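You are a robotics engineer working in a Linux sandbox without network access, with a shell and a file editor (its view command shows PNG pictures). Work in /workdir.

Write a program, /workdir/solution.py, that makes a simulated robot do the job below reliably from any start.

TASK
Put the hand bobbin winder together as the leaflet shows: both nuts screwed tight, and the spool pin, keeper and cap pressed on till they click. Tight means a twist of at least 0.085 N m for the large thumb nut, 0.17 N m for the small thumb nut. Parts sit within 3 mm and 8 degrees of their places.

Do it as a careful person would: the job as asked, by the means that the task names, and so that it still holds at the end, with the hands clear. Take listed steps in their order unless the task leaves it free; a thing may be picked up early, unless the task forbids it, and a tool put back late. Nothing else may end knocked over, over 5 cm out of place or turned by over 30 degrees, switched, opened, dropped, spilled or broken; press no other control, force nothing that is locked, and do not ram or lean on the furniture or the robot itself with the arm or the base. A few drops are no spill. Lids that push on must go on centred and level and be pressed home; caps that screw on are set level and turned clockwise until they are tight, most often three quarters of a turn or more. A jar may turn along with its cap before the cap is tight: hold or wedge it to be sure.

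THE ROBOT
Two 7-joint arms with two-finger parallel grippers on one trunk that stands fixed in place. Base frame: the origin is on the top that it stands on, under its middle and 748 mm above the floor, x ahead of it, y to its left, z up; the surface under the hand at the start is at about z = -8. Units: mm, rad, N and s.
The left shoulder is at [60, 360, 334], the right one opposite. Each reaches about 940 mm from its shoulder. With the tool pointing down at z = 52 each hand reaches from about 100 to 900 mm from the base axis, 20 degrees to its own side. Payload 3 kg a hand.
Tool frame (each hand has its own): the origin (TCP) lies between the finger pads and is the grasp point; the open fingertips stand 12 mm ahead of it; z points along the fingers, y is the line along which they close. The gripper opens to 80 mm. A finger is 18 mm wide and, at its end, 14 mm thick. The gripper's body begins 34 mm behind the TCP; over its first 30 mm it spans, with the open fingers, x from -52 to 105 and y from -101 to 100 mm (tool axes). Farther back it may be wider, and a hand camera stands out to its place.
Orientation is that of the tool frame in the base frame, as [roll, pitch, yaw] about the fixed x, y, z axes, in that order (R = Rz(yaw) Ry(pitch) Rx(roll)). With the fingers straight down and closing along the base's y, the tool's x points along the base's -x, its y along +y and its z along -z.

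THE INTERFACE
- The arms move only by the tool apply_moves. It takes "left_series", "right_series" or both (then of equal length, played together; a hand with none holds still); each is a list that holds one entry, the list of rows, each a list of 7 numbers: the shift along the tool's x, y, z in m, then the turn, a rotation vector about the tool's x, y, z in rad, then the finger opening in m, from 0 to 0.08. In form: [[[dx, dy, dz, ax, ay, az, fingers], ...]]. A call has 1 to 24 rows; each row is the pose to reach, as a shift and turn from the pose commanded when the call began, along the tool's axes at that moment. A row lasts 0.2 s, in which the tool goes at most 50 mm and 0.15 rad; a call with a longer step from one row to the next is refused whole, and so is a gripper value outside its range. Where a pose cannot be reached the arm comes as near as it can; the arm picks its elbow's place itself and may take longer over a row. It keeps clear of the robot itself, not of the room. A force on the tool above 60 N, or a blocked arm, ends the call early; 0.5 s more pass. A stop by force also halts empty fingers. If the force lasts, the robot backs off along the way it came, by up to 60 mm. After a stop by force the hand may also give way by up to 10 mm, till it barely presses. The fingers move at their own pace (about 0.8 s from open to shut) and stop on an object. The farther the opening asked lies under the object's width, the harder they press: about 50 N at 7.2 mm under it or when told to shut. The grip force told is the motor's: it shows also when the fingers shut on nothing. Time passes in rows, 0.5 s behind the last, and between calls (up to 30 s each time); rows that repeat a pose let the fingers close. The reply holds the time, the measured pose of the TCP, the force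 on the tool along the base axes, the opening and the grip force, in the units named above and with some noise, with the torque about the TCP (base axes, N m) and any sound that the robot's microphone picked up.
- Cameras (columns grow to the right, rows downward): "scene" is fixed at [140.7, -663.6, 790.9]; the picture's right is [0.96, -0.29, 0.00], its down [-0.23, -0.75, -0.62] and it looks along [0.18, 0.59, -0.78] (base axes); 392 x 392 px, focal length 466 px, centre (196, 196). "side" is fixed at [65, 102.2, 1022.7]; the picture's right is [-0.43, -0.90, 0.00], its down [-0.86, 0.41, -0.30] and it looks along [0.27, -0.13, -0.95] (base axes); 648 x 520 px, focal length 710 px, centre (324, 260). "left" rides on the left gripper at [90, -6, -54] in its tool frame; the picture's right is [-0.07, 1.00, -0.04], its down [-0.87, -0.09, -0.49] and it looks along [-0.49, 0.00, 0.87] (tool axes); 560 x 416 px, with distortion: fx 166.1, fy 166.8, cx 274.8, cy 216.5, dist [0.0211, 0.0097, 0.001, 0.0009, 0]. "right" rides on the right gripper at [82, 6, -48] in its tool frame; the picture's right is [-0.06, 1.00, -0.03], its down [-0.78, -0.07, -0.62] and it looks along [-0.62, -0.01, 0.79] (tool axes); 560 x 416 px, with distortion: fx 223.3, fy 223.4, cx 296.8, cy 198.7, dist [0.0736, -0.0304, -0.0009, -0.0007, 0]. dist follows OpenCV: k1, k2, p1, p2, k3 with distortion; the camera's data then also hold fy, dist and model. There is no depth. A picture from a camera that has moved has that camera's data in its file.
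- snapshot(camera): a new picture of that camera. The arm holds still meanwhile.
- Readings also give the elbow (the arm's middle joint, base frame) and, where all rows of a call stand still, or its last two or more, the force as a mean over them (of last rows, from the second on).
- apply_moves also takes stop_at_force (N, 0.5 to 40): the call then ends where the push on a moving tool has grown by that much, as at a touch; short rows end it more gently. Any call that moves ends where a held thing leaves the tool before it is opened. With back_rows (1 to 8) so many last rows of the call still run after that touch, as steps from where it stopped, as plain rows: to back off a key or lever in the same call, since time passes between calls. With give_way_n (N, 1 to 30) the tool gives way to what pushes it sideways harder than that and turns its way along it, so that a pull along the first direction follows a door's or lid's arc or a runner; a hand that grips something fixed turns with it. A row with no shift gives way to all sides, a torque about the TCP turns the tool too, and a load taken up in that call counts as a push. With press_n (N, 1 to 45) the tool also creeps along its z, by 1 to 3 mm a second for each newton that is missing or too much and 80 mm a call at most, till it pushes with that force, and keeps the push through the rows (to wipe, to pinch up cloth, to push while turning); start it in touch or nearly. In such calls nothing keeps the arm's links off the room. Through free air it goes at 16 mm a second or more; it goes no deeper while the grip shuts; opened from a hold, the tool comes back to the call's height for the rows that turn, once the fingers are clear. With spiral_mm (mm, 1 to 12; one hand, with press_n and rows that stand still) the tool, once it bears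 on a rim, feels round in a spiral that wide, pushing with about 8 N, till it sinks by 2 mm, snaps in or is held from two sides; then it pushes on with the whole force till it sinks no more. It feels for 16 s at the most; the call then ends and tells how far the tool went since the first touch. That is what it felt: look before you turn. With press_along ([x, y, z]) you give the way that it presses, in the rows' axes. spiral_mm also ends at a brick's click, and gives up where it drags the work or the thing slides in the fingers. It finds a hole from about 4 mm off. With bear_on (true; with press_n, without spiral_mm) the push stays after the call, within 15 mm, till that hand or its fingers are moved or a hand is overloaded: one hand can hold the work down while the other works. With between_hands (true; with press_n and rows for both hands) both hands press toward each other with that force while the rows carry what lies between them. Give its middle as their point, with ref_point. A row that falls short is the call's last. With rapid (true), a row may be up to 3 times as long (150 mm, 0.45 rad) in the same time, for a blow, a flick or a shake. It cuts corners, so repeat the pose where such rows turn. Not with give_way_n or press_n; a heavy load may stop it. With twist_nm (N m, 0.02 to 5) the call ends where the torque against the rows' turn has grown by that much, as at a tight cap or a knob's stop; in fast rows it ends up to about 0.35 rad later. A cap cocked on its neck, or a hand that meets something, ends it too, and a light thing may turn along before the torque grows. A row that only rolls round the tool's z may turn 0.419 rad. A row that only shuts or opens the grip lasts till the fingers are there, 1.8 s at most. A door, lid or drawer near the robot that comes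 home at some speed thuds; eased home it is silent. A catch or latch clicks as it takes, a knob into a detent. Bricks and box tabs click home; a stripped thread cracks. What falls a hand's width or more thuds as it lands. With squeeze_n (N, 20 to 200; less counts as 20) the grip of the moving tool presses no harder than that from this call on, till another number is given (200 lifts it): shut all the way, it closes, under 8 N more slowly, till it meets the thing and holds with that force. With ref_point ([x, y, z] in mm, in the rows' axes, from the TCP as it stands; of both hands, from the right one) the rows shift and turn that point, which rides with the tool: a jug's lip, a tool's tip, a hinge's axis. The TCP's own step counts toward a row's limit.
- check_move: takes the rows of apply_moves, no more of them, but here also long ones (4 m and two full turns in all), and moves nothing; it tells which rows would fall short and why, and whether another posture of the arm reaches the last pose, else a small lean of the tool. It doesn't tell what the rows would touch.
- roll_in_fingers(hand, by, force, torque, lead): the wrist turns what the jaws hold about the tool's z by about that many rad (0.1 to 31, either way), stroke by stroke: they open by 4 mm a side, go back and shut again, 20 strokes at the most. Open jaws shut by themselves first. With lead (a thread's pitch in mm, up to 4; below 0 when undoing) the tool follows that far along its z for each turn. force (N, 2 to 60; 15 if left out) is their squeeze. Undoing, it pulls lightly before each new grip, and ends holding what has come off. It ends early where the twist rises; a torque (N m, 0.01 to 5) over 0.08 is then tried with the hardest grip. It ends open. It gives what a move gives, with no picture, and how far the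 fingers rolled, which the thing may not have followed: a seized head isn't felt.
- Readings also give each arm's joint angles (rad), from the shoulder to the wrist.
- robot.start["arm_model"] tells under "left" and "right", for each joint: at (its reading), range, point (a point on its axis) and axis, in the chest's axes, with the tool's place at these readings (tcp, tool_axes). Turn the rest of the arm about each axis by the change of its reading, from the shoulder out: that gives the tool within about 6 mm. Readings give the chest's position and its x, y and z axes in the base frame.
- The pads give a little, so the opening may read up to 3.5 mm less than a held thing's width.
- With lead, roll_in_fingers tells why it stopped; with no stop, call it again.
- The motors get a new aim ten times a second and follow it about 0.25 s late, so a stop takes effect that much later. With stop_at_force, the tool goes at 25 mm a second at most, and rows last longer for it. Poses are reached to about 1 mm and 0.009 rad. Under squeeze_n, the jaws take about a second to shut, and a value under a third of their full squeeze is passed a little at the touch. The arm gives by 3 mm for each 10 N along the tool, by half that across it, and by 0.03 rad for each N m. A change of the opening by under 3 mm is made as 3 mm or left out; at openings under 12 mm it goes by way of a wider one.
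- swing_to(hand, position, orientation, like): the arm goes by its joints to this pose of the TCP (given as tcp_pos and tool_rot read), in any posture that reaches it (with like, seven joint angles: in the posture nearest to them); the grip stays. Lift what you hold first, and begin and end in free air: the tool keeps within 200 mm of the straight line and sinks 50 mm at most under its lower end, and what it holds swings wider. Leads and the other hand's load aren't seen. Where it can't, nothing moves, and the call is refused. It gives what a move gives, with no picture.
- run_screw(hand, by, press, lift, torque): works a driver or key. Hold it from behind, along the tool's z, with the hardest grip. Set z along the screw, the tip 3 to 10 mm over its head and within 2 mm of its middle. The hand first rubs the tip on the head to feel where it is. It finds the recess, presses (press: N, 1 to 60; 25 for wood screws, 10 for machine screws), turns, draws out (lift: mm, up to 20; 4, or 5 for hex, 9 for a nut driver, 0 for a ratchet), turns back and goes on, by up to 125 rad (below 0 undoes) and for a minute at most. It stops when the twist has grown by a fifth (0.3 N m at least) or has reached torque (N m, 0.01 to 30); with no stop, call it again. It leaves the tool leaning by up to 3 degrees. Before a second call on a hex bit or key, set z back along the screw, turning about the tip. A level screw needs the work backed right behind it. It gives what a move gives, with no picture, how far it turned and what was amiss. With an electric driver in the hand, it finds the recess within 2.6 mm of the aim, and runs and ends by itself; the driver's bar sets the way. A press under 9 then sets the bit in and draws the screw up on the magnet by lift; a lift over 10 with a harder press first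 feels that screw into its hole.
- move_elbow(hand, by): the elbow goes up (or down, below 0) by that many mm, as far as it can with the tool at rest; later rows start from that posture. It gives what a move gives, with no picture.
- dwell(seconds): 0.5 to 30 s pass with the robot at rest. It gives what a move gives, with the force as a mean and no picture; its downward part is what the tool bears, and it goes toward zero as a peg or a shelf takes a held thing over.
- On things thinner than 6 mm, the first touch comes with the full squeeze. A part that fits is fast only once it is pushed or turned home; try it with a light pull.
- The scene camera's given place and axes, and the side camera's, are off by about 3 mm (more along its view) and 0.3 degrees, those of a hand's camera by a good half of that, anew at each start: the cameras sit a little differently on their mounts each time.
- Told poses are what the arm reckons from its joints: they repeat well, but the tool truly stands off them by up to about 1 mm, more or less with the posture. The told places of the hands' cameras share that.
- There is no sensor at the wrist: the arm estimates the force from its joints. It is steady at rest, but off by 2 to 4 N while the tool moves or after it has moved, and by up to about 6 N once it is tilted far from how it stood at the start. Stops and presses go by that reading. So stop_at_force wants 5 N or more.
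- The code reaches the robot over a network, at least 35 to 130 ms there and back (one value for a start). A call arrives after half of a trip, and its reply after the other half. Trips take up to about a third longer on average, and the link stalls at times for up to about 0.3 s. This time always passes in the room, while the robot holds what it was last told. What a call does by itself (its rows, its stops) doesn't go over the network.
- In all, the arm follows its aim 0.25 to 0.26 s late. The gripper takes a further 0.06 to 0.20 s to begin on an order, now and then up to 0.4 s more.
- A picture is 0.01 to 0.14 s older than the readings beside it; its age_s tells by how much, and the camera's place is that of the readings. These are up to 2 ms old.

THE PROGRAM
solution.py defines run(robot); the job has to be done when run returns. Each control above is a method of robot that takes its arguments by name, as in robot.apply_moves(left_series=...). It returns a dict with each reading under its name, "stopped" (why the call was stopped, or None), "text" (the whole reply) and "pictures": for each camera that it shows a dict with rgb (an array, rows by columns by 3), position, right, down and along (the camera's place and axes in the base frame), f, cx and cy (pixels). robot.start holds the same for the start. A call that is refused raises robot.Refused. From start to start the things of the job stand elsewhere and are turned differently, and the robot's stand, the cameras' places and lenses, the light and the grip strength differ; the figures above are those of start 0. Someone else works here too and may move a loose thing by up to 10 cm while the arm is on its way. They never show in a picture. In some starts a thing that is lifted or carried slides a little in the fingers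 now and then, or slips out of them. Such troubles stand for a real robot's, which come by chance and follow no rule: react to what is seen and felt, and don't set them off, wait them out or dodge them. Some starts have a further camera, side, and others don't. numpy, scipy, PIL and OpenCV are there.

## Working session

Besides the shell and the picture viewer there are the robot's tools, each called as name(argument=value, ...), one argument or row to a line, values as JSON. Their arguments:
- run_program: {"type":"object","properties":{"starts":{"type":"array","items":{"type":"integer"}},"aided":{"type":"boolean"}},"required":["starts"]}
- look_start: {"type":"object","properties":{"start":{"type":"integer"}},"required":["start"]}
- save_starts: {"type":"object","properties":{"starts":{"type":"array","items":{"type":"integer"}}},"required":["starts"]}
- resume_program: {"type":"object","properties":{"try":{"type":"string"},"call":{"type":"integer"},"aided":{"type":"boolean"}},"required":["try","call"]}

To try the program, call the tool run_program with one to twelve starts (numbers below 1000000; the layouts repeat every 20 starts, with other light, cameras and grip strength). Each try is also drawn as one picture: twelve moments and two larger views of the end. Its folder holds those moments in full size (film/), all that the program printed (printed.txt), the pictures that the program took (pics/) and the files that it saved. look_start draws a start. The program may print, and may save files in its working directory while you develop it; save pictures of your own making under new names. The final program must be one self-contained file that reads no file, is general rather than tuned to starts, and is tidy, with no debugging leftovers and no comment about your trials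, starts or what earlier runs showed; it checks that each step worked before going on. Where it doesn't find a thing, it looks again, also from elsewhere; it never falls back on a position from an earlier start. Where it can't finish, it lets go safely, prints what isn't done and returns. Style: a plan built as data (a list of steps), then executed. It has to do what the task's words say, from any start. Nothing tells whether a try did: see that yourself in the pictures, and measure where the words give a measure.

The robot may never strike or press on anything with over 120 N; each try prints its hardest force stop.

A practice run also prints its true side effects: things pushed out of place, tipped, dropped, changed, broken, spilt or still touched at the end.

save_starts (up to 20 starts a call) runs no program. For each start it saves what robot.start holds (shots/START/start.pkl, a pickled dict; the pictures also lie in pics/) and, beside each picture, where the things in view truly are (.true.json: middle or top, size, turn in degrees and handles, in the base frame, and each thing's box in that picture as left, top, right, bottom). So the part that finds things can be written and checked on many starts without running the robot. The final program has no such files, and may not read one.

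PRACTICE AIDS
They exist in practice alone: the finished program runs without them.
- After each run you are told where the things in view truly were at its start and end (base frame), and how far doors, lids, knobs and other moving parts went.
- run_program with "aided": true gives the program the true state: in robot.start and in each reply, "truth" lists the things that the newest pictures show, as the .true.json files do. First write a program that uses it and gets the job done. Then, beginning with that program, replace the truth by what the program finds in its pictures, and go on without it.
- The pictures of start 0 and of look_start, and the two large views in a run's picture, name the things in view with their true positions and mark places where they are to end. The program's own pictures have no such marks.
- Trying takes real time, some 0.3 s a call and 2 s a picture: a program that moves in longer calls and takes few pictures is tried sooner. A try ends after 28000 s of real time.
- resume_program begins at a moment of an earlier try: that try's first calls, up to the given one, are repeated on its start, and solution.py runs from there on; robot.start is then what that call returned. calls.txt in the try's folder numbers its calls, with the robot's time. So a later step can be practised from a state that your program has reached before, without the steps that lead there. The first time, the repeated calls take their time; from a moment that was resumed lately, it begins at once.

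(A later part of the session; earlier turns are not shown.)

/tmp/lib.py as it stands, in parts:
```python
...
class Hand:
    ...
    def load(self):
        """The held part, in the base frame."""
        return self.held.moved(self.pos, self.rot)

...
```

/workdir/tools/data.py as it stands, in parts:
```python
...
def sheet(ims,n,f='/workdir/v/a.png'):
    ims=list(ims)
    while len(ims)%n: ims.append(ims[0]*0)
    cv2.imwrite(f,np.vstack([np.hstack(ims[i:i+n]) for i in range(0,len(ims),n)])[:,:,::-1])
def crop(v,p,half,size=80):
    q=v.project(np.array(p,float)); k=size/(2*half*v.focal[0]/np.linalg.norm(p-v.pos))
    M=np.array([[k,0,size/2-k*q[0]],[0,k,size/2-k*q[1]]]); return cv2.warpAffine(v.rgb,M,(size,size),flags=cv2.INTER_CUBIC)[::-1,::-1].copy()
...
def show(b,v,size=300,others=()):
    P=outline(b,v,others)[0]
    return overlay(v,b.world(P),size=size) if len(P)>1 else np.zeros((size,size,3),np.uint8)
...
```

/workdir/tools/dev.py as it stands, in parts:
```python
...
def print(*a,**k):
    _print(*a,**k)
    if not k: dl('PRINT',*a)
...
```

```bash
cd /workdir && ./dv 015_start45 "STEP tension disc" | head -40; grep -n "passed its limit" runs/015_start4[345]/dev.txt | cut -c1-400
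```

```text
 609 #284 STEP tension disc
 617 #287 swing_to right [360.0,-620.2,289.9] F [1.0,0.4,0.4] M -0.07 w 79.7 S124
 625 #293 swing_to left [376.7,187.4,64.7] F [2.2,0.3,-1.0] M -0.07 w 80.0 S124
 626 #295 follow 36 tension disc [377.08 186.85 19.46] [0.37 0.85 -0.15] ax [0. 0. 1.] q 0.75 TRUE-est [-0.5 -0.7 -0.3] tilt 0
 626 #295 stance left [377.59 188.12 28.65] [-1.88 0.15 0. ] cost 3.0
 636 #300 left {'squeeze_n': 200.0} [377.7,187.9,29.5] F [0.6,0.7,1.2] M 0.19 w 32.0 S124
 636 #300 held [1.6 -0. 12.49] tilt 0.149
 643 #307 fit 37 locate_base base d [0.16 -1.38 0.98] w [0. 0. -0.45] q 0.62 s 0.9853
 643 #307 sight_load 38 [0. 0. 0.]
 652 #310 left [330.2,3.2,51.9] F [2.7,-0.4,1.2] M -0.02 w 32.0 S124 | stopped by force
 652 #310 lowered [-79.38 -33.71 35.21] rest 34.8 [-1.51 0.15 -0.01]
 660 #317 fit 39 locate_base base d [0.02 0.53 0.17] w [0. 0. 0.1] q 0.78 s 0.9831
 660 #317 fit 40 <genexpr> tension disc d [0.38 -0.73 0.75] w [0. 0. 0.] q 0.58 TRUE-est [-0.3 -0.1 -0.1] tilt 0
 660 #317 STEP tension disc
 666 #324 follow 41 tension disc [369.41 255.03 19.63] [0.3 1.28 -0.08] ax [0. 0. 1.] q 0.80 TRUE-est [0.3 -0.3 -0.5] tilt 0
 666 #324 stance left [369.7 256.31 28.16] [-1.51 0. 0. ] cost 2.0
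 675 #329 left {'squeeze_n': 200.0} [370.2,256.4,28.4] F [0.1,1.3,-0.4] M 0.01 w 32.0 S124
 675 #329 held [-0.11 -0. 11.26] tilt -0.004
 682 #333 swing_to left [382.2,-18.5,140.1] F [0.7,0.1,1.1] M -0.25 w 32.0 S124
 684 #337 fit 42 locate_base base d [0.31 -0.83 -1.07] w [0. 0. 0.14] q 0.78 s 0.9870
 684 #337 sight_load 43 [0. 0. 0.]
 692 #339 left [330.3,3.4,56.3] F [1.5,1.0,1.7] M 0.09 w 32.0 S124 | stopped by force
 692 #339 lowered [-80.06 -33.51 41.87] rest 40.2 [-1.31 -0.01 0. ]
 699 #346 fit 44 locate_base base d [-0.32 0.3 0.63] w [0. 0. -0.14] q 0.80 s 0.9868
 699 #346 fit 45 <genexpr> tension disc d [0.22 -0.26 0.91] w [0. 0. 0.] q 0.52 TRUE-est [1. -0.3 0.2] tilt 0
 699 #346 STEP tension spring
 705 #349 swing_to left [359.6,323.7,140.0] F [1.7,0.7,1.1] M -0.01 w 80.0 S124
 709 #355 follow 46 tension spring [359.18 323.3 13.29] GONE
 714 #361 follow 47 tension spring [359.18 323.3 13.29] [-63.03 -1.45 -1.41] ax [0. 0. 1.] q 0.60 TRUE-est [0.9 0.2 1.1] tilt 0
 731 #366 right [296.2,310.1,141.8] F [0.6,-1.3,0.5] M -0.08 w 79.7 right hand out of reach,approached as far as the arm can: row 4 (row 4: the arm would meet the other arm; short by 12.0 mm and 0.035 rad) | S1
 731 #366 off aim right [0.25 -12.15 1.9 ] [296.2 310.1 141.8] [2.02 -0.15 0. ] [0.49 1.45 1.49 1.29 -1.46 1.67 -0.22]
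 731 #366 PRINT tension spring: the right arm fell short of its goal
 733 #368 off aim right [0.15 -11.95 2.3 ] [296.1 310.3 142.2] [2.02 -0.15 0. ] [0.49 1.45 1.49 1.29 -1.46 1.67 -0.22]
 746 #371 swing_to right [361.0,-620.1,289.5] F [0.2,0.3,-0.7] M 0.13 w 79.7 S124
 757 #374 right [298.5,310.6,143.6] F [1.8,0.1,0.2] M -0.12 w 79.7 right hand out of reach,approached as far as the arm can: row 4 (row 4: the arm would meet the other arm; short by 12.0 mm and 0.035 rad) | S12
 757 #374 off aim right [2.55 -11.65 3.7 ] [298.5 310.6 143.6] [2.02 -0.15 0. ] [0.5 1.35 1.37 1.29 -1.33 1.59 -0.24]
 757 #374 PRINT tension spring: the right arm fell short of its goal
 759 #376 off aim right [2.45 -11.65 3.7 ] [298.4 310.6 143.6] [2.02 -0.15 0. ] [0.5 1.35 1.37 1.29 -1.33 1.59 -0.24]
 771 #379 swing_to right [360.2,-620.6,289.8] F [-1.3,0.2,-0.4] M -0.07 w 79.7 S124
 780 #382 right [293.6,299.8,142.4] F [0.2,-1.0,0.3] M -0.06 w 79.7 right hand out of reach,approached as far as the arm can: row 4 (row 4: the arm would meet the other arm; short by 23.0 mm and 0.052 rad) | S1
runs/015_start43/dev.txt:94: 680 #310     apply_moves right {'press_n': 40} [277.7, 12.6, 97.3] F [0.3, 0.4, -0.4] M -0.08 w 14.4 S66 | stopped in row 3 (right hand): the force on the tool passed its limit at 66 N (the readings are from after the stop); the commanded pose is now the measured one
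runs/015_start44/dev.txt:114: 679 #348     apply_moves right  [527.3, -297.3, 22.7] F [-2.1, 1.1, 6.2] M 0.1 w 23.7 S60 | stopped in row 6 (right hand): the force on the tool passed its limit at 60 N (the readings are from after the stop); the commanded pose is now the measured one
runs/015_start44/dev.txt:115: 681 #349     apply_moves right  [529.1, -296.8, 22.3] F [-1.4, -0.8, 9.0] M 0.02 w 23.7 S64 | stopped in row 6 (right hand): the force on the tool passed its limit at 64 N (the readings are from after the stop); the commanded pose is now the measured one
runs/015_start45/dev.txt:88: 563 #256     apply_moves right {'press_n': 40} [346.0, -60.9, 93.8] F [0.1, -0.7, 1.4] M 0.01 w 14.7 S124 | stopped in row 3 (right hand): the force on the tool passed its limit at 124 N (the readings are from after the stop); the commanded pose is now the measured one
```

```bash
cd /workdir && sed -n 72,100p runs/015_start45/dev.txt | sed 's/apply_moves //; s/  */ /g' | cut -c1-260; echo; sed -n 80,105p runs/015_start43/dev.txt | sed 's/apply_moves //; s/  */ /g'| cut -c1-260; cat runs/015_start45/printed.txt | uniq | head -20
```

```text
 531 #235 right {'squeeze_n': 200.0} [549.1, -410.0, 19.1] F [-0.3, -0.2, -0.1] M -0.03 w 13.1 
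 531 #235 held [-0.21 0. 14.74] tilt 0.002
 539 #239 swing_to right [332.4, -3.9, 140.0] F [0.4, 0.5, -0.2] M 0.04 w 13.1 
 542 #243 INHAND true-kin (tool) [ 1.2 -0.6 -1.4] tilt 0 kin 1
 542 #243 fit 25 locate_base base d [-0.08 1.37 -0.66] w [0. 0. 0.32] q 0.95 s 0.9860
 542 #243 sight_load 26 [0. 0. 0.]
 542 #243 fit 27 aim_at_post drive spindle d [ 0.14 -0.28 0.38] w [-0.34 -0.24 0. ] q 0.79 TRUE-est [ 0.7 -1.6 1.2] tilt 0
 551 #248 right [345.6, -61.3, 103.6] F [-0.5, -1.2, 0.4] M 0.05 w 14.7 stopped by force
 551 #249 sight_load 28 [0. 0. 0.]
 553 #250 right {'press_n': 8, 'spiral_mm': 4} [346.1, -61.0, 97.5] F [-0.5, 0.3, -1.0] M 0.16 w 14.7 the right tool went since the first touch: [-0.2, -0.3, -5.8] | stopped in row 6 (right hand): it sank and bears again, or is held from two sides; the command
 553 #250 lowered [-12.36 -24.12 80.3 ] rest 80 [ 1.79 -0. 0.01]
 555 #251 right {'press_n': 10} [346.1, -61.0, 97.4] F [-2.1, -0.8, 10.4] M 0.09 w 14.7 
 557 #252 right {'press_n': 16} [345.9, -61.3, 97.3] F [-2.2, -0.1, 14.8] M 0.14 w 14.7 
 559 #253 right {'press_n': 22} [346.2, -61.0, 97.2] F [-3.6, -1.8, 23.3] M 0.17 w 14.7 
 560 #254 right {'press_n': 28} [346.1, -61.0, 96.8] F [-4.3, -0.9, 29.7] M 0.09 w 14.7 
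 562 #255 right {'press_n': 34} [345.9, -61.0, 96.3] F [-3.5, -1.0, 34.9] M 0.07 w 14.7 
 563 #256 right {'press_n': 40} [346.0, -60.9, 93.8] F [0.1, -0.7, 1.4] M 0.01 w 14.7 S124 | stopped in row 3 (right hand): the force on the tool passed its limit at 124 N (the readings are from after the stop); the commanded pose is now the measured one
 565 #257 right {'press_n': 45} [346.4, -59.9, 93.8] F [-8.9, -9.3, 45.3] M 0.02 w 14.7 S124
 574 #258 right {'press_n': 45} [346.4, -60.0, 93.8] F [-7.9, -8.2, 44.9] M 0.02 w 14.7 S124
 575 #259 right {'press_n': 45} [346.5, -60.1, 93.8] F [-9.3, -6.8, 44.8] M 0.03 w 14.7 S124
 581 #262 off aim right [ -0.4 -0.6 -10.82] [345.9 -60.8 115. ] [1.79 0.01 0. ] [ 0.76 0.06 0.05 2.69 0.01 0.39 -0.99]
 582 #263 off aim right [ -0.4 -0.6 -10.82] [345.9 -60.8 115. ] [1.79 0.01 0. ] [ 0.76 0.06 0.05 2.69 0.01 0.39 -0.99]
 585 #267 fit 29 locate_base base d [0.2 0.08 0.09] w [ 0. 0. -0.1] q 0.93 s 0.9848
 585 #267 fit 30 <genexpr> bobbin keeper d [-0.17 -0.03 1.96] w [0. 0. 0.] q 0.96 TRUE-est [ 0.8 -0.9 1.1] tilt 0
 585 #267 fit 31 <genexpr> bobbin keeper d [-0.16 -0.06 -0.99] w [0. 0. 0.] q 0.96 TRUE-est [ 0.8 -0.9 1.1] tilt 0
 585 #267 fit 32 <genexpr> bobbin keeper d [-0.16 -0.08 -3.93] w [0. 0. 0.] q 0.96 TRUE-est [ 0.8 -0.9 1. ] tilt 0
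 585 #267 fit 33 <genexpr> bobbin keeper d [-0.16 -0.1 -6.87] w [0. 0. 0.] q 0.97 TRUE-est [ 0.8 -0.9 1. ] tilt 0
 591 #271 right [345.3, -60.8, 110.0] F [-1.0, 0.7, 1.0] M 0.05 w 0.0 S124 | stopped by force
 593 #272 right {'press_n': 10} [345.5, -60.9, 109.9] F [-1.0, 1.5, 12.0] M 0.07 w 0.0 S124

 633 #287 follow 28 bobbin keeper [ 496.59 -302.85 7.27] [ 0.2 0.3 -0.44] ax [0. 0. 1.] q 0.96 TRUE-est [ 0.2 -0.4 0.2] tilt 0
 633 #287 stance right [ 496.79 -302.55 14.85] [0.12 0. 0. ] cost 1.5
 643 #292 right {'squeeze_n': 200.0} [496.6, -302.6, 14.7] F [1.0, -1.1, 0.7] M -0.03 w 13.3 
 643 #292 held [-0.23 0. 14.72] tilt -0.002
 659 #299 fit 29 locate_base base d [ 0.16 -0.13 0.2 ] w [ 0. 0. -0.11] q 0.89 s 0.9685
 659 #299 sight_load 30 [0. 0. 0.]
 659 #299 fit 31 aim_at_post drive spindle d [0.21 0.21 0.39] w [-0.14 -0.26 0. ] q 0.82 TRUE-est [ 0.1 -1.1 0.8] tilt 0
 670 #304 right [278.5, 13.5, 101.3] F [-0.5, -1.2, 1.7] M -0.09 w 14.4 stopped by force
 670 #304 lowered [-12.97 -24.23 80.08] rest 80 [ 1.83 -0. 0. ]
 672 #305 right {'press_n': 10} [277.8, 12.7, 101.4] F [-1.0, -0.6, 11.3] M -0.11 w 14.4 
 673 #306 right {'press_n': 16} [278.1, 13.0, 101.3] F [-1.7, -1.9, 16.2] M -0.1 w 14.4 
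 675 #307 right {'press_n': 22} [278.4, 13.3, 101.3] F [-2.6, -3.0, 21.8] M -0.11 w 14.4 
 677 #308 right {'press_n': 28} [278.2, 13.3, 100.8] F [-2.1, -2.7, 26.6] M -0.09 w 14.4 
 679 #309 right {'press_n': 34} [278.5, 13.7, 99.3] F [-2.7, -3.5, 34.6] M -0.1 w 14.4 
 680 #310 right {'press_n': 40} [277.7, 12.6, 97.3] F [0.3, 0.4, -0.4] M -0.08 w 14.4 S66 | stopped in row 3 (right hand): the force on the tool passed its limit at 66 N (the readings are from after the stop); the commanded pose is now the measured one
 682 #311 right {'press_n': 45} [278.3, 14.7, 96.9] F [-6.3, -10.2, 46.0] M -0.06 w 14.4 S66
 684 #312 right {'press_n': 45} [278.3, 14.4, 96.8] F [-7.3, -8.4, 45.8] M -0.08 w 14.4 S66
 685 #313 right {'press_n': 45} [278.3, 14.3, 96.8] F [-7.6, -7.9, 45.7] M -0.1 w 14.4 S66
 690 #316 off aim right [ 0.1 -1.2 -9.99] [278.6 13.3 119.3] [ 1.83 0. -0. ] [ 0.77 0.09 0.26 2.63 -0.05 0.42 -0.75]
 692 #317 off aim right [ 0.1 -1.2 -10.09] [278.6 13.3 119.2] [ 1.83 0. -0. ] [ 0.77 0.09 0.26 2.63 -0.05 0.42 -0.75]
 695 #321 fit 32 locate_base base d [-0.05 0.23 0.3 ] w [ 0. 0. -0.02] q 0.91 s 0.9671
 695 #321 fit 33 <genexpr> bobbin keeper d [ 0.08 -0.14 1.6 ] w [0. 0. 0.] q 0.89 TRUE-est [0.2 0. 0.4] tilt 0
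 695 #321 fit 34 <genexpr> bobbin keeper d [ 0.09 -0.17 -1.34] w [0. 0. 0.] q 0.89 TRUE-est [0.2 0.1 0.3] tilt 0
 695 #321 fit 35 <genexpr> bobbin keeper d [ 0.1 -0.2 -4.26] w [0. 0. 0.] q 0.89 TRUE-est [0.2 0.1 0.3] tilt 0
 695 #321 fit 36 <genexpr> bobbin keeper d [ 0.52 -2.1 3.22] w [0. 0. 0.] q 0.43 TRUE-est [ -0.2 2. -10.2] tilt 0
 708 #329 right [278.1, 13.1, 113.3] F [1.6, -0.4, 0.2] M -0.07 w 0.0 S66 | stopped by force
tension spring: the right arm fell short of its goal
Stopped: it could not be brought to its post. Not done: tension spring, small thumb nut, spool pin, large spool, spool cap
confirmed 7 real 1287 cpu 49
```

```bash
cd /workdir && for s in 41 44 48 49 51; do echo == $s; sed -n '/STEP bobbin keeper/,/STEP tension disc/p' runs/015_start$s/dev.txt | grep "press\|lowered"| sed 's/apply_moves //; s/  */ /g' | cut -c1-200; done
```

```text
== 41
 576 #267 lowered [-12.65 -24.76 79.86] rest 80 [1.91 0. 0. ]
 578 #268 right {'press_n': 10} [261.7, 65.5, 92.5] F [-0.4, -1.7, 10.1] M 0.1 w 14.0 
 580 #269 right {'press_n': 16} [261.8, 65.5, 92.4] F [-2.2, -1.9, 17.4] M 0.16 w 14.0 
 582 #270 right {'press_n': 22} [261.7, 65.3, 91.4] F [-1.1, -2.1, 22.5] M 0.14 w 14.0 heard: snap
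 583 #271 pressed [-13.09 -24.64 78.24] seat 78.4
== 44
 541 #258 lowered [-10.82 -24.37 79.62] rest 80 [-1.42 -0. -0. ]
 542 #259 left {'press_n': 10} [330.0, 61.3, 100.1] F [2.0, 1.0, 10.6] M -0.13 w 14.6 heard: snap
 543 #260 pressed [-11.53 -24.8 78.2 ] seat 78.4
== 48
 584 #276 lowered [-11.3 -24.88 80.06] rest 80 [-1.38 -0. -0. ]
 586 #277 left {'press_n': 10} [287.6, 7.3, 94.6] F [-2.6, 1.0, 9.7] M 0.09 w 14.6 
 588 #278 left {'press_n': 16} [287.2, 6.5, 93.4] F [-1.7, 1.6, 14.8] M 0.13 w 14.6 heard: snap
 589 #279 pressed [-11.72 -25.03 78.64] seat 78.4
== 49
 503 #248 left {'press_n': 8, 'spiral_mm': 4} [282.7, -77.5, 93.9] F [-0.4, 1.4, 1.1] M 0.05 w 14.3 the left tool went since the first touch: [-0.4, 0.6, -6.6] | stopped in row 6 (left hand): it sank 
 503 #248 lowered [-12.6 -25.4 80.32] rest 80 [-1.28 0. 0. ]
 505 #249 left {'press_n': 10} [283.0, -77.6, 93.7] F [-1.6, 1.7, 10.3] M 0.1 w 14.3 
 507 #250 left {'press_n': 16} [282.8, -77.6, 93.6] F [-0.3, 1.7, 14.4] M 0.05 w 14.3 
 509 #251 left {'press_n': 22} [282.8, -77.2, 92.4] F [-1.1, 4.4, 22.0] M -0.05 w 14.3 heard: snap
 510 #252 pressed [-12.35 -24.91 78.88] seat 78.4
== 51
 529 #248 right {'press_n': 8, 'spiral_mm': 4} [319.1, 11.0, 90.9] F [-2.0, -2.2, 7.6] M 0.18 w 13.8 the right tool went since the first touch: [0.0, -0.3, 0.1]
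 529 #248 lowered [-12.56 -23.83 80.57] rest 80 [ 1.95 0. -0.01]
 531 #249 right {'press_n': 10} [319.1, 10.3, 91.0] F [-2.5, 0.4, 9.8] M 0.15 w 13.8 
 533 #250 right {'press_n': 16} [318.5, 10.6, 89.9] F [-4.3, -2.4, 15.5] M 0.09 w 13.8 heard: snap
 534 #251 pressed [-12.38 -24.26 79.51] seat 78.4
```

```bash
cd /workdir && sed -n 99,112p runs/015_start45/dev.txt | sed 's/apply_moves //; s/  */ /g' | cut -c1-200; echo; sed -n 105,150p runs/015_start43/dev.txt | sed 's/apply_moves //; s/  */ /g'| cut -c1-220
```

```text
 591 #271 right [345.3, -60.8, 110.0] F [-1.0, 0.7, 1.0] M 0.05 w 0.0 S124 | stopped by force
 593 #272 right {'press_n': 10} [345.5, -60.9, 109.9] F [-1.0, 1.5, 12.0] M 0.07 w 0.0 S124
 595 #273 right {'press_n': 16} [346.0, -60.8, 110.0] F [-1.8, 0.7, 16.5] M 0.07 w 0.0 S124
 597 #274 right {'press_n': 22} [345.7, -60.6, 109.9] F [-0.3, -0.8, 24.0] M 0.0 w 0.0 S124
 598 #275 right {'press_n': 28} [345.4, -60.8, 109.6] F [0.3, 0.6, 28.3] M 0.0 w 0.0 S124
 600 #276 right {'press_n': 34} [345.2, -60.9, 109.6] F [0.5, 0.9, 32.8] M 0.01 w 0.0 S124
 602 #277 right {'press_n': 40} [345.3, -60.9, 108.7] F [-0.9, -1.2, 40.4] M 0.0 w 0.0 heard: snap | S124
 604 #279 off aim right [ -1.9 -2.5 -11.62] [345.1 -61.7 114.2] [ 1.79 -0. -0. ] [ 0.73 0.06 0.07 2.69 -0.02 0.4 -0.97]
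 606 #280 off aim right [ -1.6 -2.4 -10.92] [345.4 -61.6 114.9] [ 1.79 -0. -0. ] [ 0.73 0.06 0.07 2.69 -0.02 0.4 -0.97]
 609 #284 fit 34 locate_base base d [ 0.02 0.24 -0.05] w [0. 0. 0.05] q 0.93 s 0.9856
 609 #284 fit 35 <genexpr> bobbin keeper d [0.13 0.2 0.26] w [0. 0. 0.] q 0.95 TRUE-est [ 0.5 -1.4 0.8] tilt 0
 609 #284 STEP tension disc
 617 #287 swing_to right [360.0, -620.2, 289.9] F [1.0, 0.4, 0.4] M -0.07 w 79.7 S124
 625 #293 swing_to left [376.7, 187.4, 64.7] F [2.2, 0.3, -1.0] M -0.07 w 80.0 S124

 708 #329 right [278.1, 13.1, 113.3] F [1.6, -0.4, 0.2] M -0.07 w 0.0 S66 | stopped by force
 710 #330 right {'press_n': 10} [278.1, 13.0, 113.1] F [0.8, 0.1, 10.3] M -0.08 w 0.0 S66
 712 #331 right {'press_n': 16} [278.1, 13.1, 113.1] F [1.1, 0.3, 16.2] M -0.07 w 0.0 S66
 714 #332 right {'press_n': 22} [278.4, 13.3, 113.0] F [0.5, -0.6, 21.6] M -0.07 w 0.0 S66
 716 #333 right {'press_n': 28} [278.4, 13.3, 112.9] F [0.7, 0.1, 28.4] M -0.07 w 0.0 S66
 718 #334 right {'press_n': 34} [278.2, 13.2, 111.9] F [-0.1, -0.7, 34.2] M 0.01 w 0.0 heard: snap | S66
 720 #336 off aim right [-1. -1.4 -9.29] [277.8 12.7 120. ] [ 1.83 -0. -0. ] [ 0.75 0.09 0.28 2.63 -0.07 0.43 -0.73]
 722 #337 off aim right [-0.9 -1.3 -8.79] [277.9 12.8 120.5] [ 1.83 -0. -0. ] [ 0.75 0.09 0.28 2.63 -0.07 0.43 -0.74]
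 725 #341 fit 37 locate_base base d [0.38 0.01 0.1 ] w [ 0. 0. -0.04] q 0.91 s 0.9656
 725 #341 fit 38 <genexpr> bobbin keeper d [0.14 0.2 0.17] w [0. 0. 0.] q 0.91 TRUE-est [ 0.8 -0.3 0.9] tilt 0
 725 #341 STEP tension disc
 743 #346 swing_to left [342.9, 250.2, 145.7] F [-0.8, 2.3, 0.6] M 0.12 w 80.0 S66
 747 #352 follow 39 tension disc [342.38 250.64 23.01] [-1.05 0.27 0.24] ax [0. 0. 1.] q 0.90 TRUE-est [0.7 0.1 0.7] tilt 0
 747 #352 stance left [341.77 250.81 32.68] [-3.36 0.15 0. ] cost 3.4
 757 #358 left {'squeeze_n': 200.0} [341.6, 250.6, 32.9] F [-0.1, 0.8, -0.4] M 0.16 w 31.2 S66
 757 #358 held [ 1.45 -0. 11.91] tilt 0.148
 766 #362 swing_to left [227.9, 41.5, 145.8] F [-1.3, 1.5, 0.0] M 0.19 w 31.2 S66
 769 #366 fit 40 locate_base base d [ 0.15 -1.19 -0.43] w [ 0. 0. -0.36] q 0.85 s 0.9655
 769 #366 sight_load 41 [0. 0. 0.]
 782 #371 left [271.4, 77.8, 55.3] F [1.2, 2.7, 0.8] M -0.06 w 31.2 S66 | stopped by force
 782 #371 lowered [-79.79 -33.85 35.54] rest 34.8 [-1.52 0.15 -0. ]
 789 #378 fit 42 locate_base base d [ 0.06 0.35 -0.16] w [ 0. 0. -0.12] q 0.90 s 0.9655
 789 #378 fit 43 <genexpr> tension disc d [-0.1 -1.04 0.12] w [0. 0. 0.] q 0.76 TRUE-est [-0.4 1. 1.1] tilt 0
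 789 #378 STEP tension disc
 797 #381 swing_to left [359.9, 620.1, 289.9] F [-0.3, 1.7, 0.6] M 0.05 w 80.0 S66
 811 #389 swing_to right [332.6, 334.9, 71.0] F [1.3, -0.7, -0.2] M -0.16 w 80.0 S66
 812 #391 follow 44 tension disc [332.54 334.25 13.74] GONE
 820 #397 swing_to right [332.5, 334.1, 71.0] F [1.4, -1.1, 0.0] M -0.16 w 80.0 S66
 821 #399 follow 45 tension disc [332.54 334.25 13.74] GONE
 832 #403 swing_to right [360.3, -619.9, 290.4] F [-0.8, -0.1, 0.1] M 0.18 w 80.0 S66
 841 #407 swing_to left [470.1, 19.5, 195.2] F [0.1, 2.9, -0.3] M 0.21 w 80.0 S66
 862 #423 swing_to right [469.6, -20.2, 195.0] F [1.7, 0.1, -1.3] M -0.21 w 80.0 S66
 875 #436 stock 46 6 of 6 [('pool cap', 342, -364, 18), ('humb nut', 286, -171, 17), ('ge spool', 470, 1, 40), ('pool pin', 473, 370, 17, 'L'), ('n spring', 287, 190, 17), ('ion disc', 333, 334, 14)]
 888 #443 follow 47 tension disc [332.97 334.18 13.65] GONE
 893 #449 follow 48 tension disc [332.97 334.18 13.65] GONE
 904 #453 swing_to right [359.8, -620.4, 289.8] F [0.0, -0.7, 0.4] M 0.13 w 80.0 S66
 920 #465 swing_to left [470.1, 490.1, 194.8] F [1.1, 2.7, 0.0] M 0.2 w 80.0 S66
 930 #472 swing_to right [470.5, -130.0, 195.2] F [1.0, -0.9, -1.3] M -0.25 w 80.0 S66
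 942 #484 swing_to right [340.4, -489.5, 195.1] F [1.5, -1.5, -0.6] M -0.14 w 80.0 S66
 945 #487 stock 49 6 of 6 [('pool cap', 342, -364, 18), ('humb nut', 286, -171, 17), ('ge spool', 470, 1, 40), ('pool pin', 473, 370, 17, 'L'), ('n spring', 287, 190, 17), ('ion disc', 333, 334, 14)]
 957 #490 swing_to right [332.5, 334.2, 145.8] F [0.4, -0.8, 0.1] M -0.24 w 80.0 S66
 961 #496 follow 50 tension disc [332.61 333.62 14.04] GONE
 966 #502 follow 51 tension disc [332.61 333.62 14.04] GONE
 977 #506 swing_to right [360.1, -620.3, 289.5] F [0.4, -0.9, 0.4] M 0.04 w 80.0 S66
 985 #510 swing_to left [469.9, 80.3, 195.1] F [1.1, 2.8, 0.6] M 0.09 w 80.0 S66
 997 #522 swing_to left [340.4, 440.1, 195.3] F [0.6, 2.3, -0.9] M 0.13 w 80.0 S66
```

```bash
cd /workdir && for r in runs/012_* runs/015_start51; do echo == $r; sed -n '/STEP spool cap/,$p' $r/dev.txt | grep "press\|lowered"| sed 's/apply_moves //; s/  */ /g' | cut -c1-150 | tail -4; done; grep -h "passed its limit" runs/01[2-4]*/dev.txt | cut -c1-250
```

```text
== runs/012_start21
== runs/012_start22
== runs/012_start25
 303 #186 right {'press_n': 28} [397.1, 16.2, 128.3] F [-4.5, 0.2, 28.9] M 0.02 w 16.6 
 305 #187 right {'press_n': 34} [397.0, 16.2, 128.2] F [-3.8, 0.1, 34.9] M 0.12 w 16.6 
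 306 #188 right {'press_n': 40} [396.1, 15.5, 127.7] F [-2.8, 1.4, 40.8] M 0.15 w 16.6 heard: snap
 308 #189 pressed [-83.32 33. 107.46] seat 107
== runs/012_start28
== runs/012_start30
== runs/012_start33
 316 #194 right {'press_n': 10} [387.3, 151.5, 125.8] F [-0.9, -2.9, 8.5] M 0.12 w 16.2 
 318 #195 right {'press_n': 16} [387.7, 151.7, 124.5] F [-0.7, -3.2, 15.7] M 0.08 w 16.2 
 320 #196 right {'press_n': 22} [387.9, 151.6, 123.7] F [-2.1, -4.5, 22.5] M 0.08 w 16.2 heard: snap
 321 #197 pressed [-85. 33.35 107.14] seat 107
== runs/015_start51
1372 #594 left {'press_n': 28} [370.2, 84.9, 117.3] F [-1.5, -0.2, 28.2] M 0.13 w 15.8 
1374 #595 left {'press_n': 34} [370.5, 85.1, 117.1] F [-1.0, -0.4, 34.8] M 0.17 w 15.8 
1376 #596 left {'press_n': 40} [370.2, 84.9, 116.2] F [-1.9, 0.4, 39.8] M 0.2 w 15.8 heard: snap
1378 #597 pressed [-84.12 34.55 106.91] seat 107
```

```bash
cd /workdir && sed -n '/STEP spool pin/,$p' runs/015_start51/dev.txt | grep -A4 "snap" | sed 's/apply_moves //; s/  */ /g' | cut -c1-200; for s in 41 49; do sed -n '/STEP bobbin keeper/,/STEP tension disc/p' runs/015_start$s/dev.txt | grep -A4 "snap"| sed 's/apply_moves //; s/  */ /g' | cut -c1-200; done; sed -n 255,263p runs/015_start45/calls.txt | cut -c1-300; ls runs/015_start45
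```

```text
1216 #513 right {'press_n': 40} [370.0, 84.0, 102.0] F [-4.7, -7.1, 42.2] M 0.21 w 5.4 heard: snap
1216 #513 off aim right [ 1.22 3.11 -10.6 ] [370. 84. 102.] [ 1.75 -0.02 0. ] [ 1.1 0.37 -0.13 2.25 0.08 0.53 -0.84]
1218 #514 pressed [-86.43 34.37 18.96] seat 22.2
1222 #516 off aim right [ -1.5 -2.3 -13.74] [369.3 82.9 129.6] [ 1.75 -0.01 0.01] [ 1.1 0.3 -0.13 2.25 0.06 0.61 -0.83]
1224 #517 off aim right [ -1.5 -1.9 -13.24] [369.3 83.3 130.1] [ 1.75 -0.01 0.01] [ 1.1 0.31 -0.13 2.24 0.05 0.61 -0.82]
--
1376 #596 left {'press_n': 40} [370.2, 84.9, 116.2] F [-1.9, 0.4, 39.8] M 0.2 w 15.8 heard: snap
1376 #596 off aim left [ 3.49 -3.92 -1.9 ] [370.2 84.9 116.2] [-1.51 0. -0. ] [ 0.55 0.06 0.17 2.69 -0.03 0.38 -0.76]
1378 #597 pressed [-84.12 34.55 106.91] seat 107
1382 #599 off aim left [ -0.7 1.8 -11.46] [370.1 86.1 135. ] [-1.51 0. 0. ] [ 0.55 -0. 0.17 2.68 0. 0.46 -0.79]
1384 #600 off aim left [ -0.7 1.7 -11.56] [370.1 86. 134.9] [-1.51 0. 0. ] [ 0.55 0. 0.17 2.68 0. 0.46 -0.79]
 582 #270 right {'press_n': 22} [261.7, 65.3, 91.4] F [-1.1, -2.1, 22.5] M 0.14 w 14.0 heard: snap
 583 #271 pressed [-13.09 -24.64 78.24] seat 78.4
 586 #273 off aim right [ 0.3 -1.3 -6.04] [262.2 65. 114.3] [1.91 0. 0. ] [ 1.11 0.18 0.02 2.5 -0. 0.45 -0.79]
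 588 #274 off aim right [ 0.4 -1.3 -6.24] [262.3 65. 114.1] [1.91 0. 0. ] [ 1.11 0.18 0.02 2.5 -0. 0.45 -0.79]
 590 #278 fit 28 locate_base base d [0.07 0. 0.24] w [0. 0. 0.] q 0.87 s 0.9300
 509 #251 left {'press_n': 22} [282.8, -77.2, 92.4] F [-1.1, 4.4, 22.0] M -0.05 w 14.3 heard: snap
 510 #252 pressed [-12.35 -24.91 78.88] seat 78.4
 513 #254 off aim left [-0.8 1.1 -6.67] [282.4 -76.6 115.7] [-1.28 0. 0. ] [ 1.08 0.22 0.02 2.44 -0.02 0.48 -0.17]
 514 #255 off aim left [-0.4 0.1 -6.37] [282.8 -77.6 116. ] [-1.28 0. 0. ] [ 1.08 0.22 0.02 2.44 -0.02 0.47 -0.17]
 517 #259 fit 30 locate_base base d [ 0.04 0.16 -0.03] w [0. 0. 0.] q 0.85 s 0.9719
255 562.2 s apply_moves
256 563.3 s apply_moves
257 565.0 s apply_moves
258 573.5 s apply_moves
259 575.3 s apply_moves
260 576.6 s apply_moves
261 579.2 s apply_moves
262 580.6 s apply_moves
263 582.4 s apply_moves
calls.txt
dev.txt
film
film.png
log.pkl
pics
printed.txt
solution.py
```

```bash
cd /workdir && grep -n -A16 "def press(" runs/012_start25/solution.py; grep -n -A22 "def press_home(" runs/012_start25/solution.py; sed -n '/STEP spool cap/,$p' runs/012_start25/dev.txt | grep -A4 "snap" | sed 's/apply_moves //; s/  */ /g' | cut -c1-200;  sed -n '/STEP spool pin/,/STEP large spool/p' runs/015_start51/dev.txt | grep  "press\|lowered" | sed 's/apply_moves //; s/  */ /g' | cut -c1-200
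```

```text
768:    def press(self, force, shift=np.zeros(3), rows=6, **options):
769-        """Pushes straight down with that force. The arm gives, so the aim ends under the tool."""
770-        reply = self.play([(self.aim + shift, self.aim_rot)] * rows, press_n=force,
771-                          press_along=(-self.aim_rot[2]).tolist(), **options)
772-        self.aim = self.pos - UP * ARM_GIVE * reply[self.side + "_ft_force"][2]
773-
774-    def ease_off(self):
775-        self.move(self.pos, step=3, rest=1)
776-
777-    def roll(self, angle, torque, lead):
778-        """Turns what lies between the fingers. Tells whether the twist rose to the torque."""
779-        reply = self.note(self.robot.roll_in_fingers(hand=self.side, by=angle, force=15, torque=torque, lead=lead))
780-        self.opening = self.width
781-        self.resync()
782-        return "rose to the torque" in reply["text"]
783-
784-    def look(self):
1203:    def press_home(self, hand, step):
1204-        """Presses harder and harder, till it clicks."""
1205-        place = hand.pos.copy()
1206-        for force in (10, 16, 22, 28, 34, 40, 45):
1207-            if not hand.clicked:
1208-                hand.press(force, (place - hand.pos) * (1, 1, 0))
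1209-        hand.ease_off()
1210-        if not hand.clicked:
1211-            raise Trouble("it did not click")
1212-
1213-    def screw_tight(self, hand, step, foot):
1214-        """Runs the nut down its thread, two turns at a time, till the twist is reached."""
1215-        scale = self.scene.scale
1216-        hand.let_go(grip_width(step, scale) + PLAY)
1217-        for call in range(8):
1218-            height = max(step.rest * scale - 2 * call * step.lead, step.seat * scale + step.lead)
1219-            pos = foot + UP * (height + 18)
1220-            hand.move(pos + 6 * UP, (hand.attitude[0], 0, 0))
1221-            hand.settle(pos, tolerance=0.45)
1222-            if hand.roll(4 * np.pi, 1.35 * step.twist, step.lead):
1223-                return
1224-        raise Trouble("it did not get tight")
1225-
 306 #188 right {'press_n': 40} [396.1, 15.5, 127.7] F [-2.8, 1.4, 40.8] M 0.15 w 16.6 heard: snap
 308 #189 pressed [-83.32 33. 107.46] seat 107
 312 #191 off aim right [-2.8 -4.2 -6.39] [393.3 11.3 150. ] [ 1.63 0.01 -0.01] [ 0.8 0.16 0.04 2.4 -0.02 0.59 -0.77]
 313 #192 off aim right [-2.8 -4.1 -6.49] [393.3 11.4 149.9] [ 1.63 0.01 -0.01] [ 0.8 0.16 0.04 2.4 -0.02 0.59 -0.77]
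 316 #196 fit 23 confirm base d [-0.09 0.11 -0.01] w [ 0. 0. -0.02] q 0.88 s 0.9828
1204 #507 right {'press_n': 8, 'spiral_mm': 4} [370.6, 84.2, 112.6] F [-1.8, -2.9, 9.7] M 0.11 w 5.4 the right tool went since the first touch: [-0.1, 0.0, -2.0]
1204 #507 lowered [-85. 34.55 29.87] rest 27.5 [ 1.75 -0.02 0. ]
1206 #508 right {'press_n': 10} [370.1, 83.9, 112.6] F [0.0, -2.2, 10.1] M 0.04 w 5.4 
1208 #509 right {'press_n': 16} [370.0, 83.5, 109.8] F [-2.1, -1.0, 12.8] M 0.18 w 5.4 
1210 #510 right {'press_n': 22} [370.2, 83.9, 109.4] F [-2.2, -3.0, 21.6] M 0.18 w 5.4 
1212 #511 right {'press_n': 28} [371.1, 84.5, 108.4] F [-2.7, -3.2, 27.3] M 0.11 w 5.4 
1214 #512 right {'press_n': 34} [370.2, 84.6, 108.0] F [-2.3, -4.0, 32.4] M 0.0 w 5.4 
1216 #513 right {'press_n': 40} [370.0, 84.0, 102.0] F [-4.7, -7.1, 42.2] M 0.21 w 5.4 heard: snap
1218 #514 pressed [-86.43 34.37 18.96] seat 22.2
```

```bash
cd /workdir && W=260 ./dv 015_start44 "STEP small" | grep -v "off aim" | head -70; ./dv 015_start47 "STEP drive" | head -30
```

```text
 718 #373 STEP small thumb nut
 727 #376 swing_to right [360.5,-620.0,289.5] F [-0.9,-1.4,-0.7] M -0.02 w 79.5 S64
 734 #383 follow 45 small thumb nut [410.7 416.79 16.04] [0.05 -0.23 0.66] ax [0. 0. 1.] q 0.81 TRUE-est [0.2 -0.6 -0.7] tilt 0
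 734 #383 stance left [410.75 416.56 25.77] [-1.23 0. 0. ] cost 1.4
 748 #390 left {'squeeze_n': 200.0} [410.5,416.3,26.0] F [1.3,2.5,1.7] M -0.1 w 23.4 S64
 748 #390 held [0.1 0. 16.15] tilt -0.004
 755 #394 swing_to left [370.1,95.7,144.4] F [1.9,2.4,0.0] M -0.18 w 23.4 S64
 758 #398 fit 46 locate_base base d [0.24 -0.1 0.37] w [0. 0. 0.44] q 0.89 s 0.9771
 758 #398 sight_load 47 [0. 0. 0.]
 773 #406 left [322.5,128.5,90.8] F [2.4,3.2,2.3] M -0.04 w 23.4 S64 | stopped by force
 773 #406 lowered [-80.41 -34.28 66.85] rest 67 [-1.5 0. 0. ]
 830 #410 roll_in_fingers left [323.0,128.4,91.5] F [1.7,2.8,0.3] M -0.07 w 37.8 S64 | fingers rolled: 12.566 | strokes: 6
 885 #413 roll_in_fingers left [322.9,128.5,87.2] F [3.0,1.3,0.5] M -0.2 w 37.8 S64 | fingers rolled: 12.566 | strokes: 6
 967 #421 roll_in_fingers left [322.5,128.7,87.0] F [1.8,0.3,1.4] M 0.1 w 37.6 S64 | fingers rolled: 11.921 | strokes: 8 | stopped: the twist at the wrist rose to the torque asked for
 977 #427 left {'squeeze_n': 200} [322.6,128.4,87.8] F [3.0,1.4,0.4] M -0.05 w 23.7 S64
 982 #428 left {'twist_nm': 0.371} [322.7,128.9,87.9] F [1.8,2.4,2.0] M 0.14 w 23.4 S64
 983 #429 dwell right [359.5,-620.0,290.5] F [-1.3,-1.5,-1.1] M -0.09 w 79.5 S64
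 984 #430 dwell right [359.5,-620.0,290.5] F [-1.1,-1.4,-1.1] M -0.11 w 79.5 S64
 985 #431 dwell right [359.5,-620.0,290.5] F [-1.2,-1.5,-1.1] M -0.09 w 79.5 S64
 986 #432 dwell right [359.5,-620.0,290.5] F [-1.1,-1.5,-1.2] M -0.1 w 79.5 S64
1008 #436 roll_in_fingers left [322.5,128.5,87.7] F [1.7,1.5,-0.3] M -0.15 w 37.9 S64 | fingers rolled: 0.855 | strokes: 2 | stopped: the twist at the wrist rose to the torque asked for
1012 #439 left {'squeeze_n': 200} [322.4,128.7,87.9] F [1.8,0.7,2.0] M -0.06 w 23.7 S64
1016 #440 left {'twist_nm': 0.371} [322.5,129.2,87.9] F [2.5,0.0,1.3] M -0.05 w 23.5 S64
1018 #441 dwell right [359.5,-620.0,290.5] F [-1.0,-1.6,-1.2] M -0.1 w 79.5 S64
1020 #442 dwell right [359.5,-619.9,290.5] F [-1.1,-1.5,-1.1] M -0.09 w 79.5 S64
1021 #443 dwell right [359.5,-619.9,290.5] F [-1.1,-1.5,-1.2] M -0.09 w 79.5 S64
1022 #444 dwell right [359.5,-620.0,290.5] F [-1.1,-1.6,-1.1] M -0.12 w 79.5 S64
1052 #453 roll_in_fingers left [322.4,128.6,87.8] F [1.5,1.3,1.4] M -0.01 w 37.9 S64 | fingers rolled: 0.663 | strokes: 2 | stopped: the twist at the wrist rose to the torque asked for
1058 #456 left {'squeeze_n': 200} [322.6,128.8,87.4] F [-0.2,0.5,1.5] M -0.06 w 23.7 S64
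1064 #457 left {'twist_nm': 0.371} [322.6,129.1,87.4] F [2.7,0.9,-0.5] M -0.01 w 23.4 S64
1066 #458 dwell right [359.5,-620.0,290.5] F [-1.2,-1.4,-1.2] M -0.1 w 79.5 S64
1067 #459 dwell right [359.5,-620.0,290.5] F [-1.2,-1.5,-1.1] M -0.1 w 79.5 S64
1069 #460 dwell right [359.5,-620.0,290.5] F [-1.3,-1.5,-1.0] M -0.12 w 79.5 S64
1070 #461 dwell right [359.5,-620.0,290.5] F [-1.2,-1.3,-1.2] M -0.12 w 79.5 S64
1096 #468 roll_in_fingers left [322.4,128.7,87.7] F [0.4,0.6,1.1] M -0.14 w 37.8 S64 | fingers rolled: 0.663 | strokes: 2 | stopped: the twist at the wrist rose to the torque asked for
1104 #472 left {'squeeze_n': 200} [322.4,129.0,88.2] F [3.2,0.4,0.7] M -0.01 w 23.7 S64
1110 #473 left {'twist_nm': 0.371} [322.5,129.1,88.1] F [0.9,1.8,2.6] M 0.16 w 23.5 S64
1111 #474 dwell right [359.5,-620.0,290.5] F [-1.2,-1.5,-1.0] M -0.09 w 79.5 S64
1113 #475 dwell right [359.5,-619.9,290.5] F [-1.3,-1.5,-1.0] M -0.08 w 79.5 S64
1114 #476 dwell right [359.5,-619.9,290.5] F [-1.3,-1.4,-0.9] M -0.1 w 79.5 S64
1115 #477 dwell right [359.5,-619.9,290.5] F [-1.5,-1.4,-0.8] M -0.1 w 79.5 S64
1192 #483 roll_in_fingers left [322.3,128.9,86.1] F [-0.2,2.0,0.6] M -0.17 w 37.8 S64 | fingers rolled: 9.948 | strokes: 7
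1230 #486 roll_in_fingers left [322.0,128.7,87.4] F [2.2,2.1,-0.2] M -0.06 w 37.8 S64 | fingers rolled: 3.979 | strokes: 4 | stopped: the twist at the wrist rose to the torque asked for
1235 #489 left {'squeeze_n': 200} [322.1,128.6,88.4] F [3.2,2.2,0.6] M -0.02 w 23.5 S64
1241 #490 left {'twist_nm': 0.371} [322.1,129.0,88.3] F [0.2,0.6,2.5] M 0.26 w 23.7 S64
1242 #491 dwell right [359.5,-620.0,290.5] F [-0.9,-1.4,-0.5] M -0.11 w 79.5 S64
1244 #492 dwell right [359.5,-620.0,290.5] F [-1.0,-1.5,-0.7] M -0.1 w 79.5 S64
1245 #493 dwell right [359.5,-619.9,290.5] F [-0.8,-1.3,-0.6] M -0.1 w 79.5 S64
1246 #494 dwell right [359.5,-620.0,290.5] F [-0.9,-1.5,-0.8] M -0.11 w 79.5 S64
1248 #495 PRINT Stopped: it did not get tight. Not done: small thumb nut,spool pin,large spool,spool cap
1256 #498 PRINT confirmed 8 real 2959 cpu 82
 432 #165 STEP drive spindle
 438 #172 follow 13 drive spindle [404.23 71.14 34.16] [-0.11 0.26 0.56] ax [0. 0. 1.] q 0.85 TRUE-est [0.9 -0.4 0.3] tilt 0
 438 #172 stance left [404.13 71.4 44.78] [-1.48 0. 0. ] cost 1.6
 448 #177 left {'squeeze_n': 200.0} [403.7,71.3,44.6] F [0.2,-1.5,0.3] M 0.26 w 16.3 
 448 #177 held [0.23 0. 41.88] tilt 0.004
 450 #178 left [403.8,71.4,70.2] F [-0.9,-1.0,-0.9] M 0.1 w 4.3 stopped in row 5 (left hand): the held thing left the tool
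 450 #178 PRINT drive spindle: it slipped out of the fingers
 459 #182 swing_to left [359.8,620.5,289.6] F [0.3,-1.3,-0.3] M 0.35 w 4.6 
 462 #184 left [360.3,619.2,290.5] F [-1.0,-1.2,-0.1] M 0.17 w 79.9 heard: thud,thud
 468 #186 swing_to left [469.8,19.8,194.7] F [-0.3,-1.6,-0.2] M 0.04 w 79.9 
 489 #202 swing_to right [470.3,-19.8,194.9] F [-2.8,0.7,-1.4] M -0.22 w 79.9 
 502 #215 stock 14 9 of 10 [('m bobbin',410,-424,8),('pool cap',340,-449,11),('n keeper',287,-394,9),('humb nut',512,256,10),('ge spool',483,-86,33),('ion disc',385,180,17),('ion disc',391,247,17),('pool pin',3
 519 #226 swing_to left [470.0,490.2,194.9] F [0.9,-2.1,0.3] M 0.11 w 79.9 
 540 #242 swing_to right [469.7,-489.5,194.7] F [-0.4,1.0,-0.7] M -0.09 w 79.9 
 544 #247 stock 15 9 of 10 [('m bobbin',410,-424,8),('pool cap',340,-449,11),('n keeper',287,-394,9),('humb nut',512,256,10),('ge spool',483,-86,33),('ion disc',385,180,17),('ion disc',391,247,17),('pool pin',3
 554 #250 swing_to left [469.8,80.6,195.2] F [-1.1,-2.1,0.4] M 0.07 w 79.9 
 566 #262 swing_to left [340.2,439.9,195.4] F [0.2,-1.6,0.1] M 0.12 w 79.9 
 576 #268 swing_to right [470.0,-79.9,195.1] F [-1.6,0.6,-1.3] M -0.14 w 79.9 
 590 #281 stock 16 9 of 10 [('m bobbin',410,-424,8),('pool cap',340,-449,11),('n keeper',287,-394,9),('humb nut',512,256,10),('ge spool',483,-86,33),('ion disc',385,180,17),('ion disc',391,247,17),('pool pin',3
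 590 #281 PRINT drive spindle: it was not found
 602 #286 swing_to left [470.1,20.1,195.0] F [0.3,-2.2,-0.4] M -0.15 w 79.9 
 632 #312 stock 17 9 of 10 [('m bobbin',410,-424,8),('pool cap',340,-449,11),('n keeper',287,-394,9),('humb nut',512,256,10),('ge spool',483,-86,33),('ion disc',385,180,17),('ion disc',391,247,17),('pool pin',3
 649 #323 swing_to left [470.1,490.4,194.9] F [0.5,-1.1,0.6] M 0.17 w 79.9 
```

View /workdir/runs/015_start47/film.png

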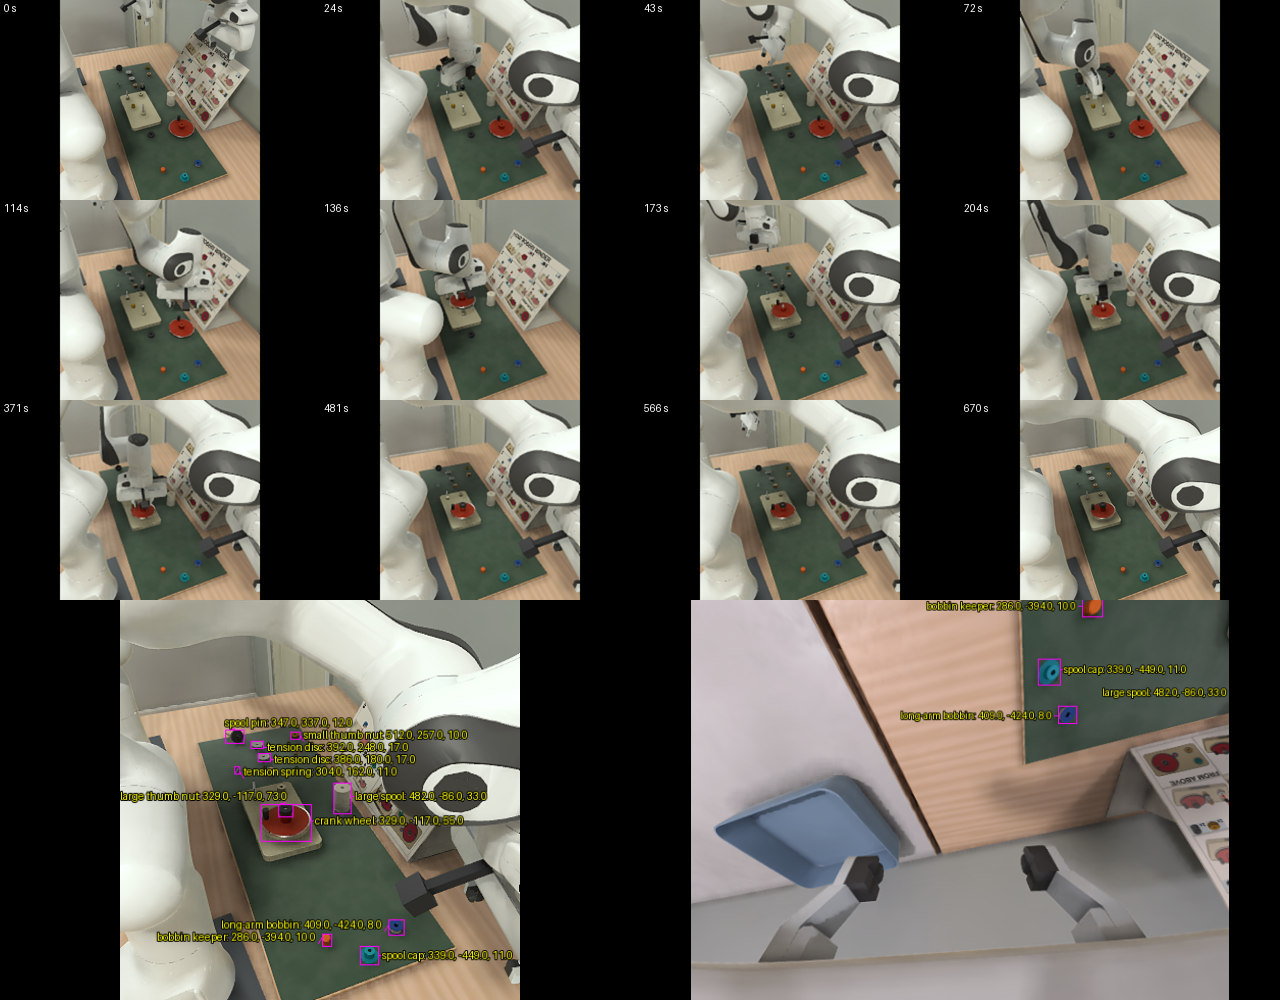

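```bash
cd /workdir && grep -h "roll_in" runs/015_start4[13589]/dev.txt runs/015_start51/dev.txt | sed 's/.*fingers rolled: //; s/ | strokes//; s/stopped: the twist at the wrist//' | tr '\n' ';' | cut -c1-1200; echo; grep -h " stock" runs/015_start43/dev.txt | head -1 | cut -c1-600; ./py <<E
L=load('runs/015_start43'); ims=[]
n,b,V=L[44]; print(n,b.pos)
for v in V: ims.append(crop(v,b.middle,45,260))
ims.append(show(b,V[-1],260))
L4=load('runs/015_start44')
for n,b,V in L4:
    if n=='follow tension spring':
        print(b.pos)
        for v in V: ims.append(crop(v,b.middle,35,260))
        ims.append(show(b,V[-1],260)); break
sheet(ims,4)
E
```

```text
12.566: 6;12.566: 5;12.566: 5;0.384: 2 |  rose to the torque asked for;12.566: 6;12.566: 6;12.566: 6;1.239: 3 |  rose to the torque asked for;12.566: 6;12.566: 6;12.566: 6;2.705: 4 |  rose to the torque asked for;12.566: 6;12.566: 6;10.14: 6 |  rose to the torque asked for;12.566: 6;12.566: 6;6.737: 5 |  rose to the torque asked for;12.566: 5;12.566: 5;11.537: 6 |  rose to the torque asked for;7.156: 7 |  rose to the torque asked for;12.566: 5;12.566: 5;11.956: 6 |  rose to the torque asked for;12.566: 5;12.566: 5;12.566: 5;4.485: 4 |  rose to the torque asked for;4.922: 4 |  rose to the torque asked for;7.278: 7 |  rose to the torque asked for;

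  95 #64 stock 2 14 of 14 [('nk wheel', 396, -234, 24), ('m bobbin', 294, 361, 15), ('pool cap', 342, -364, 18), ('n keeper', 497, -303, 7), ('humb nut', 286, -171, 17), ('ge spool', 470, 1, 40), ('ion disc', 334, 321, 23), ('ion disc', 333, 253, 23), ('humb nut', 502, -257, 7), ('pool pin', 473, 370, 17, 'L'), (' spindle', 400, 65, 41), ('n spring', 279, 192, 17), ('holder', 333, 186, 18), ('holder', 434, 262, 18)]
follow tension disc [332.54 334.25  11.39]
[ 526.34 -297.62   -0.52]
```

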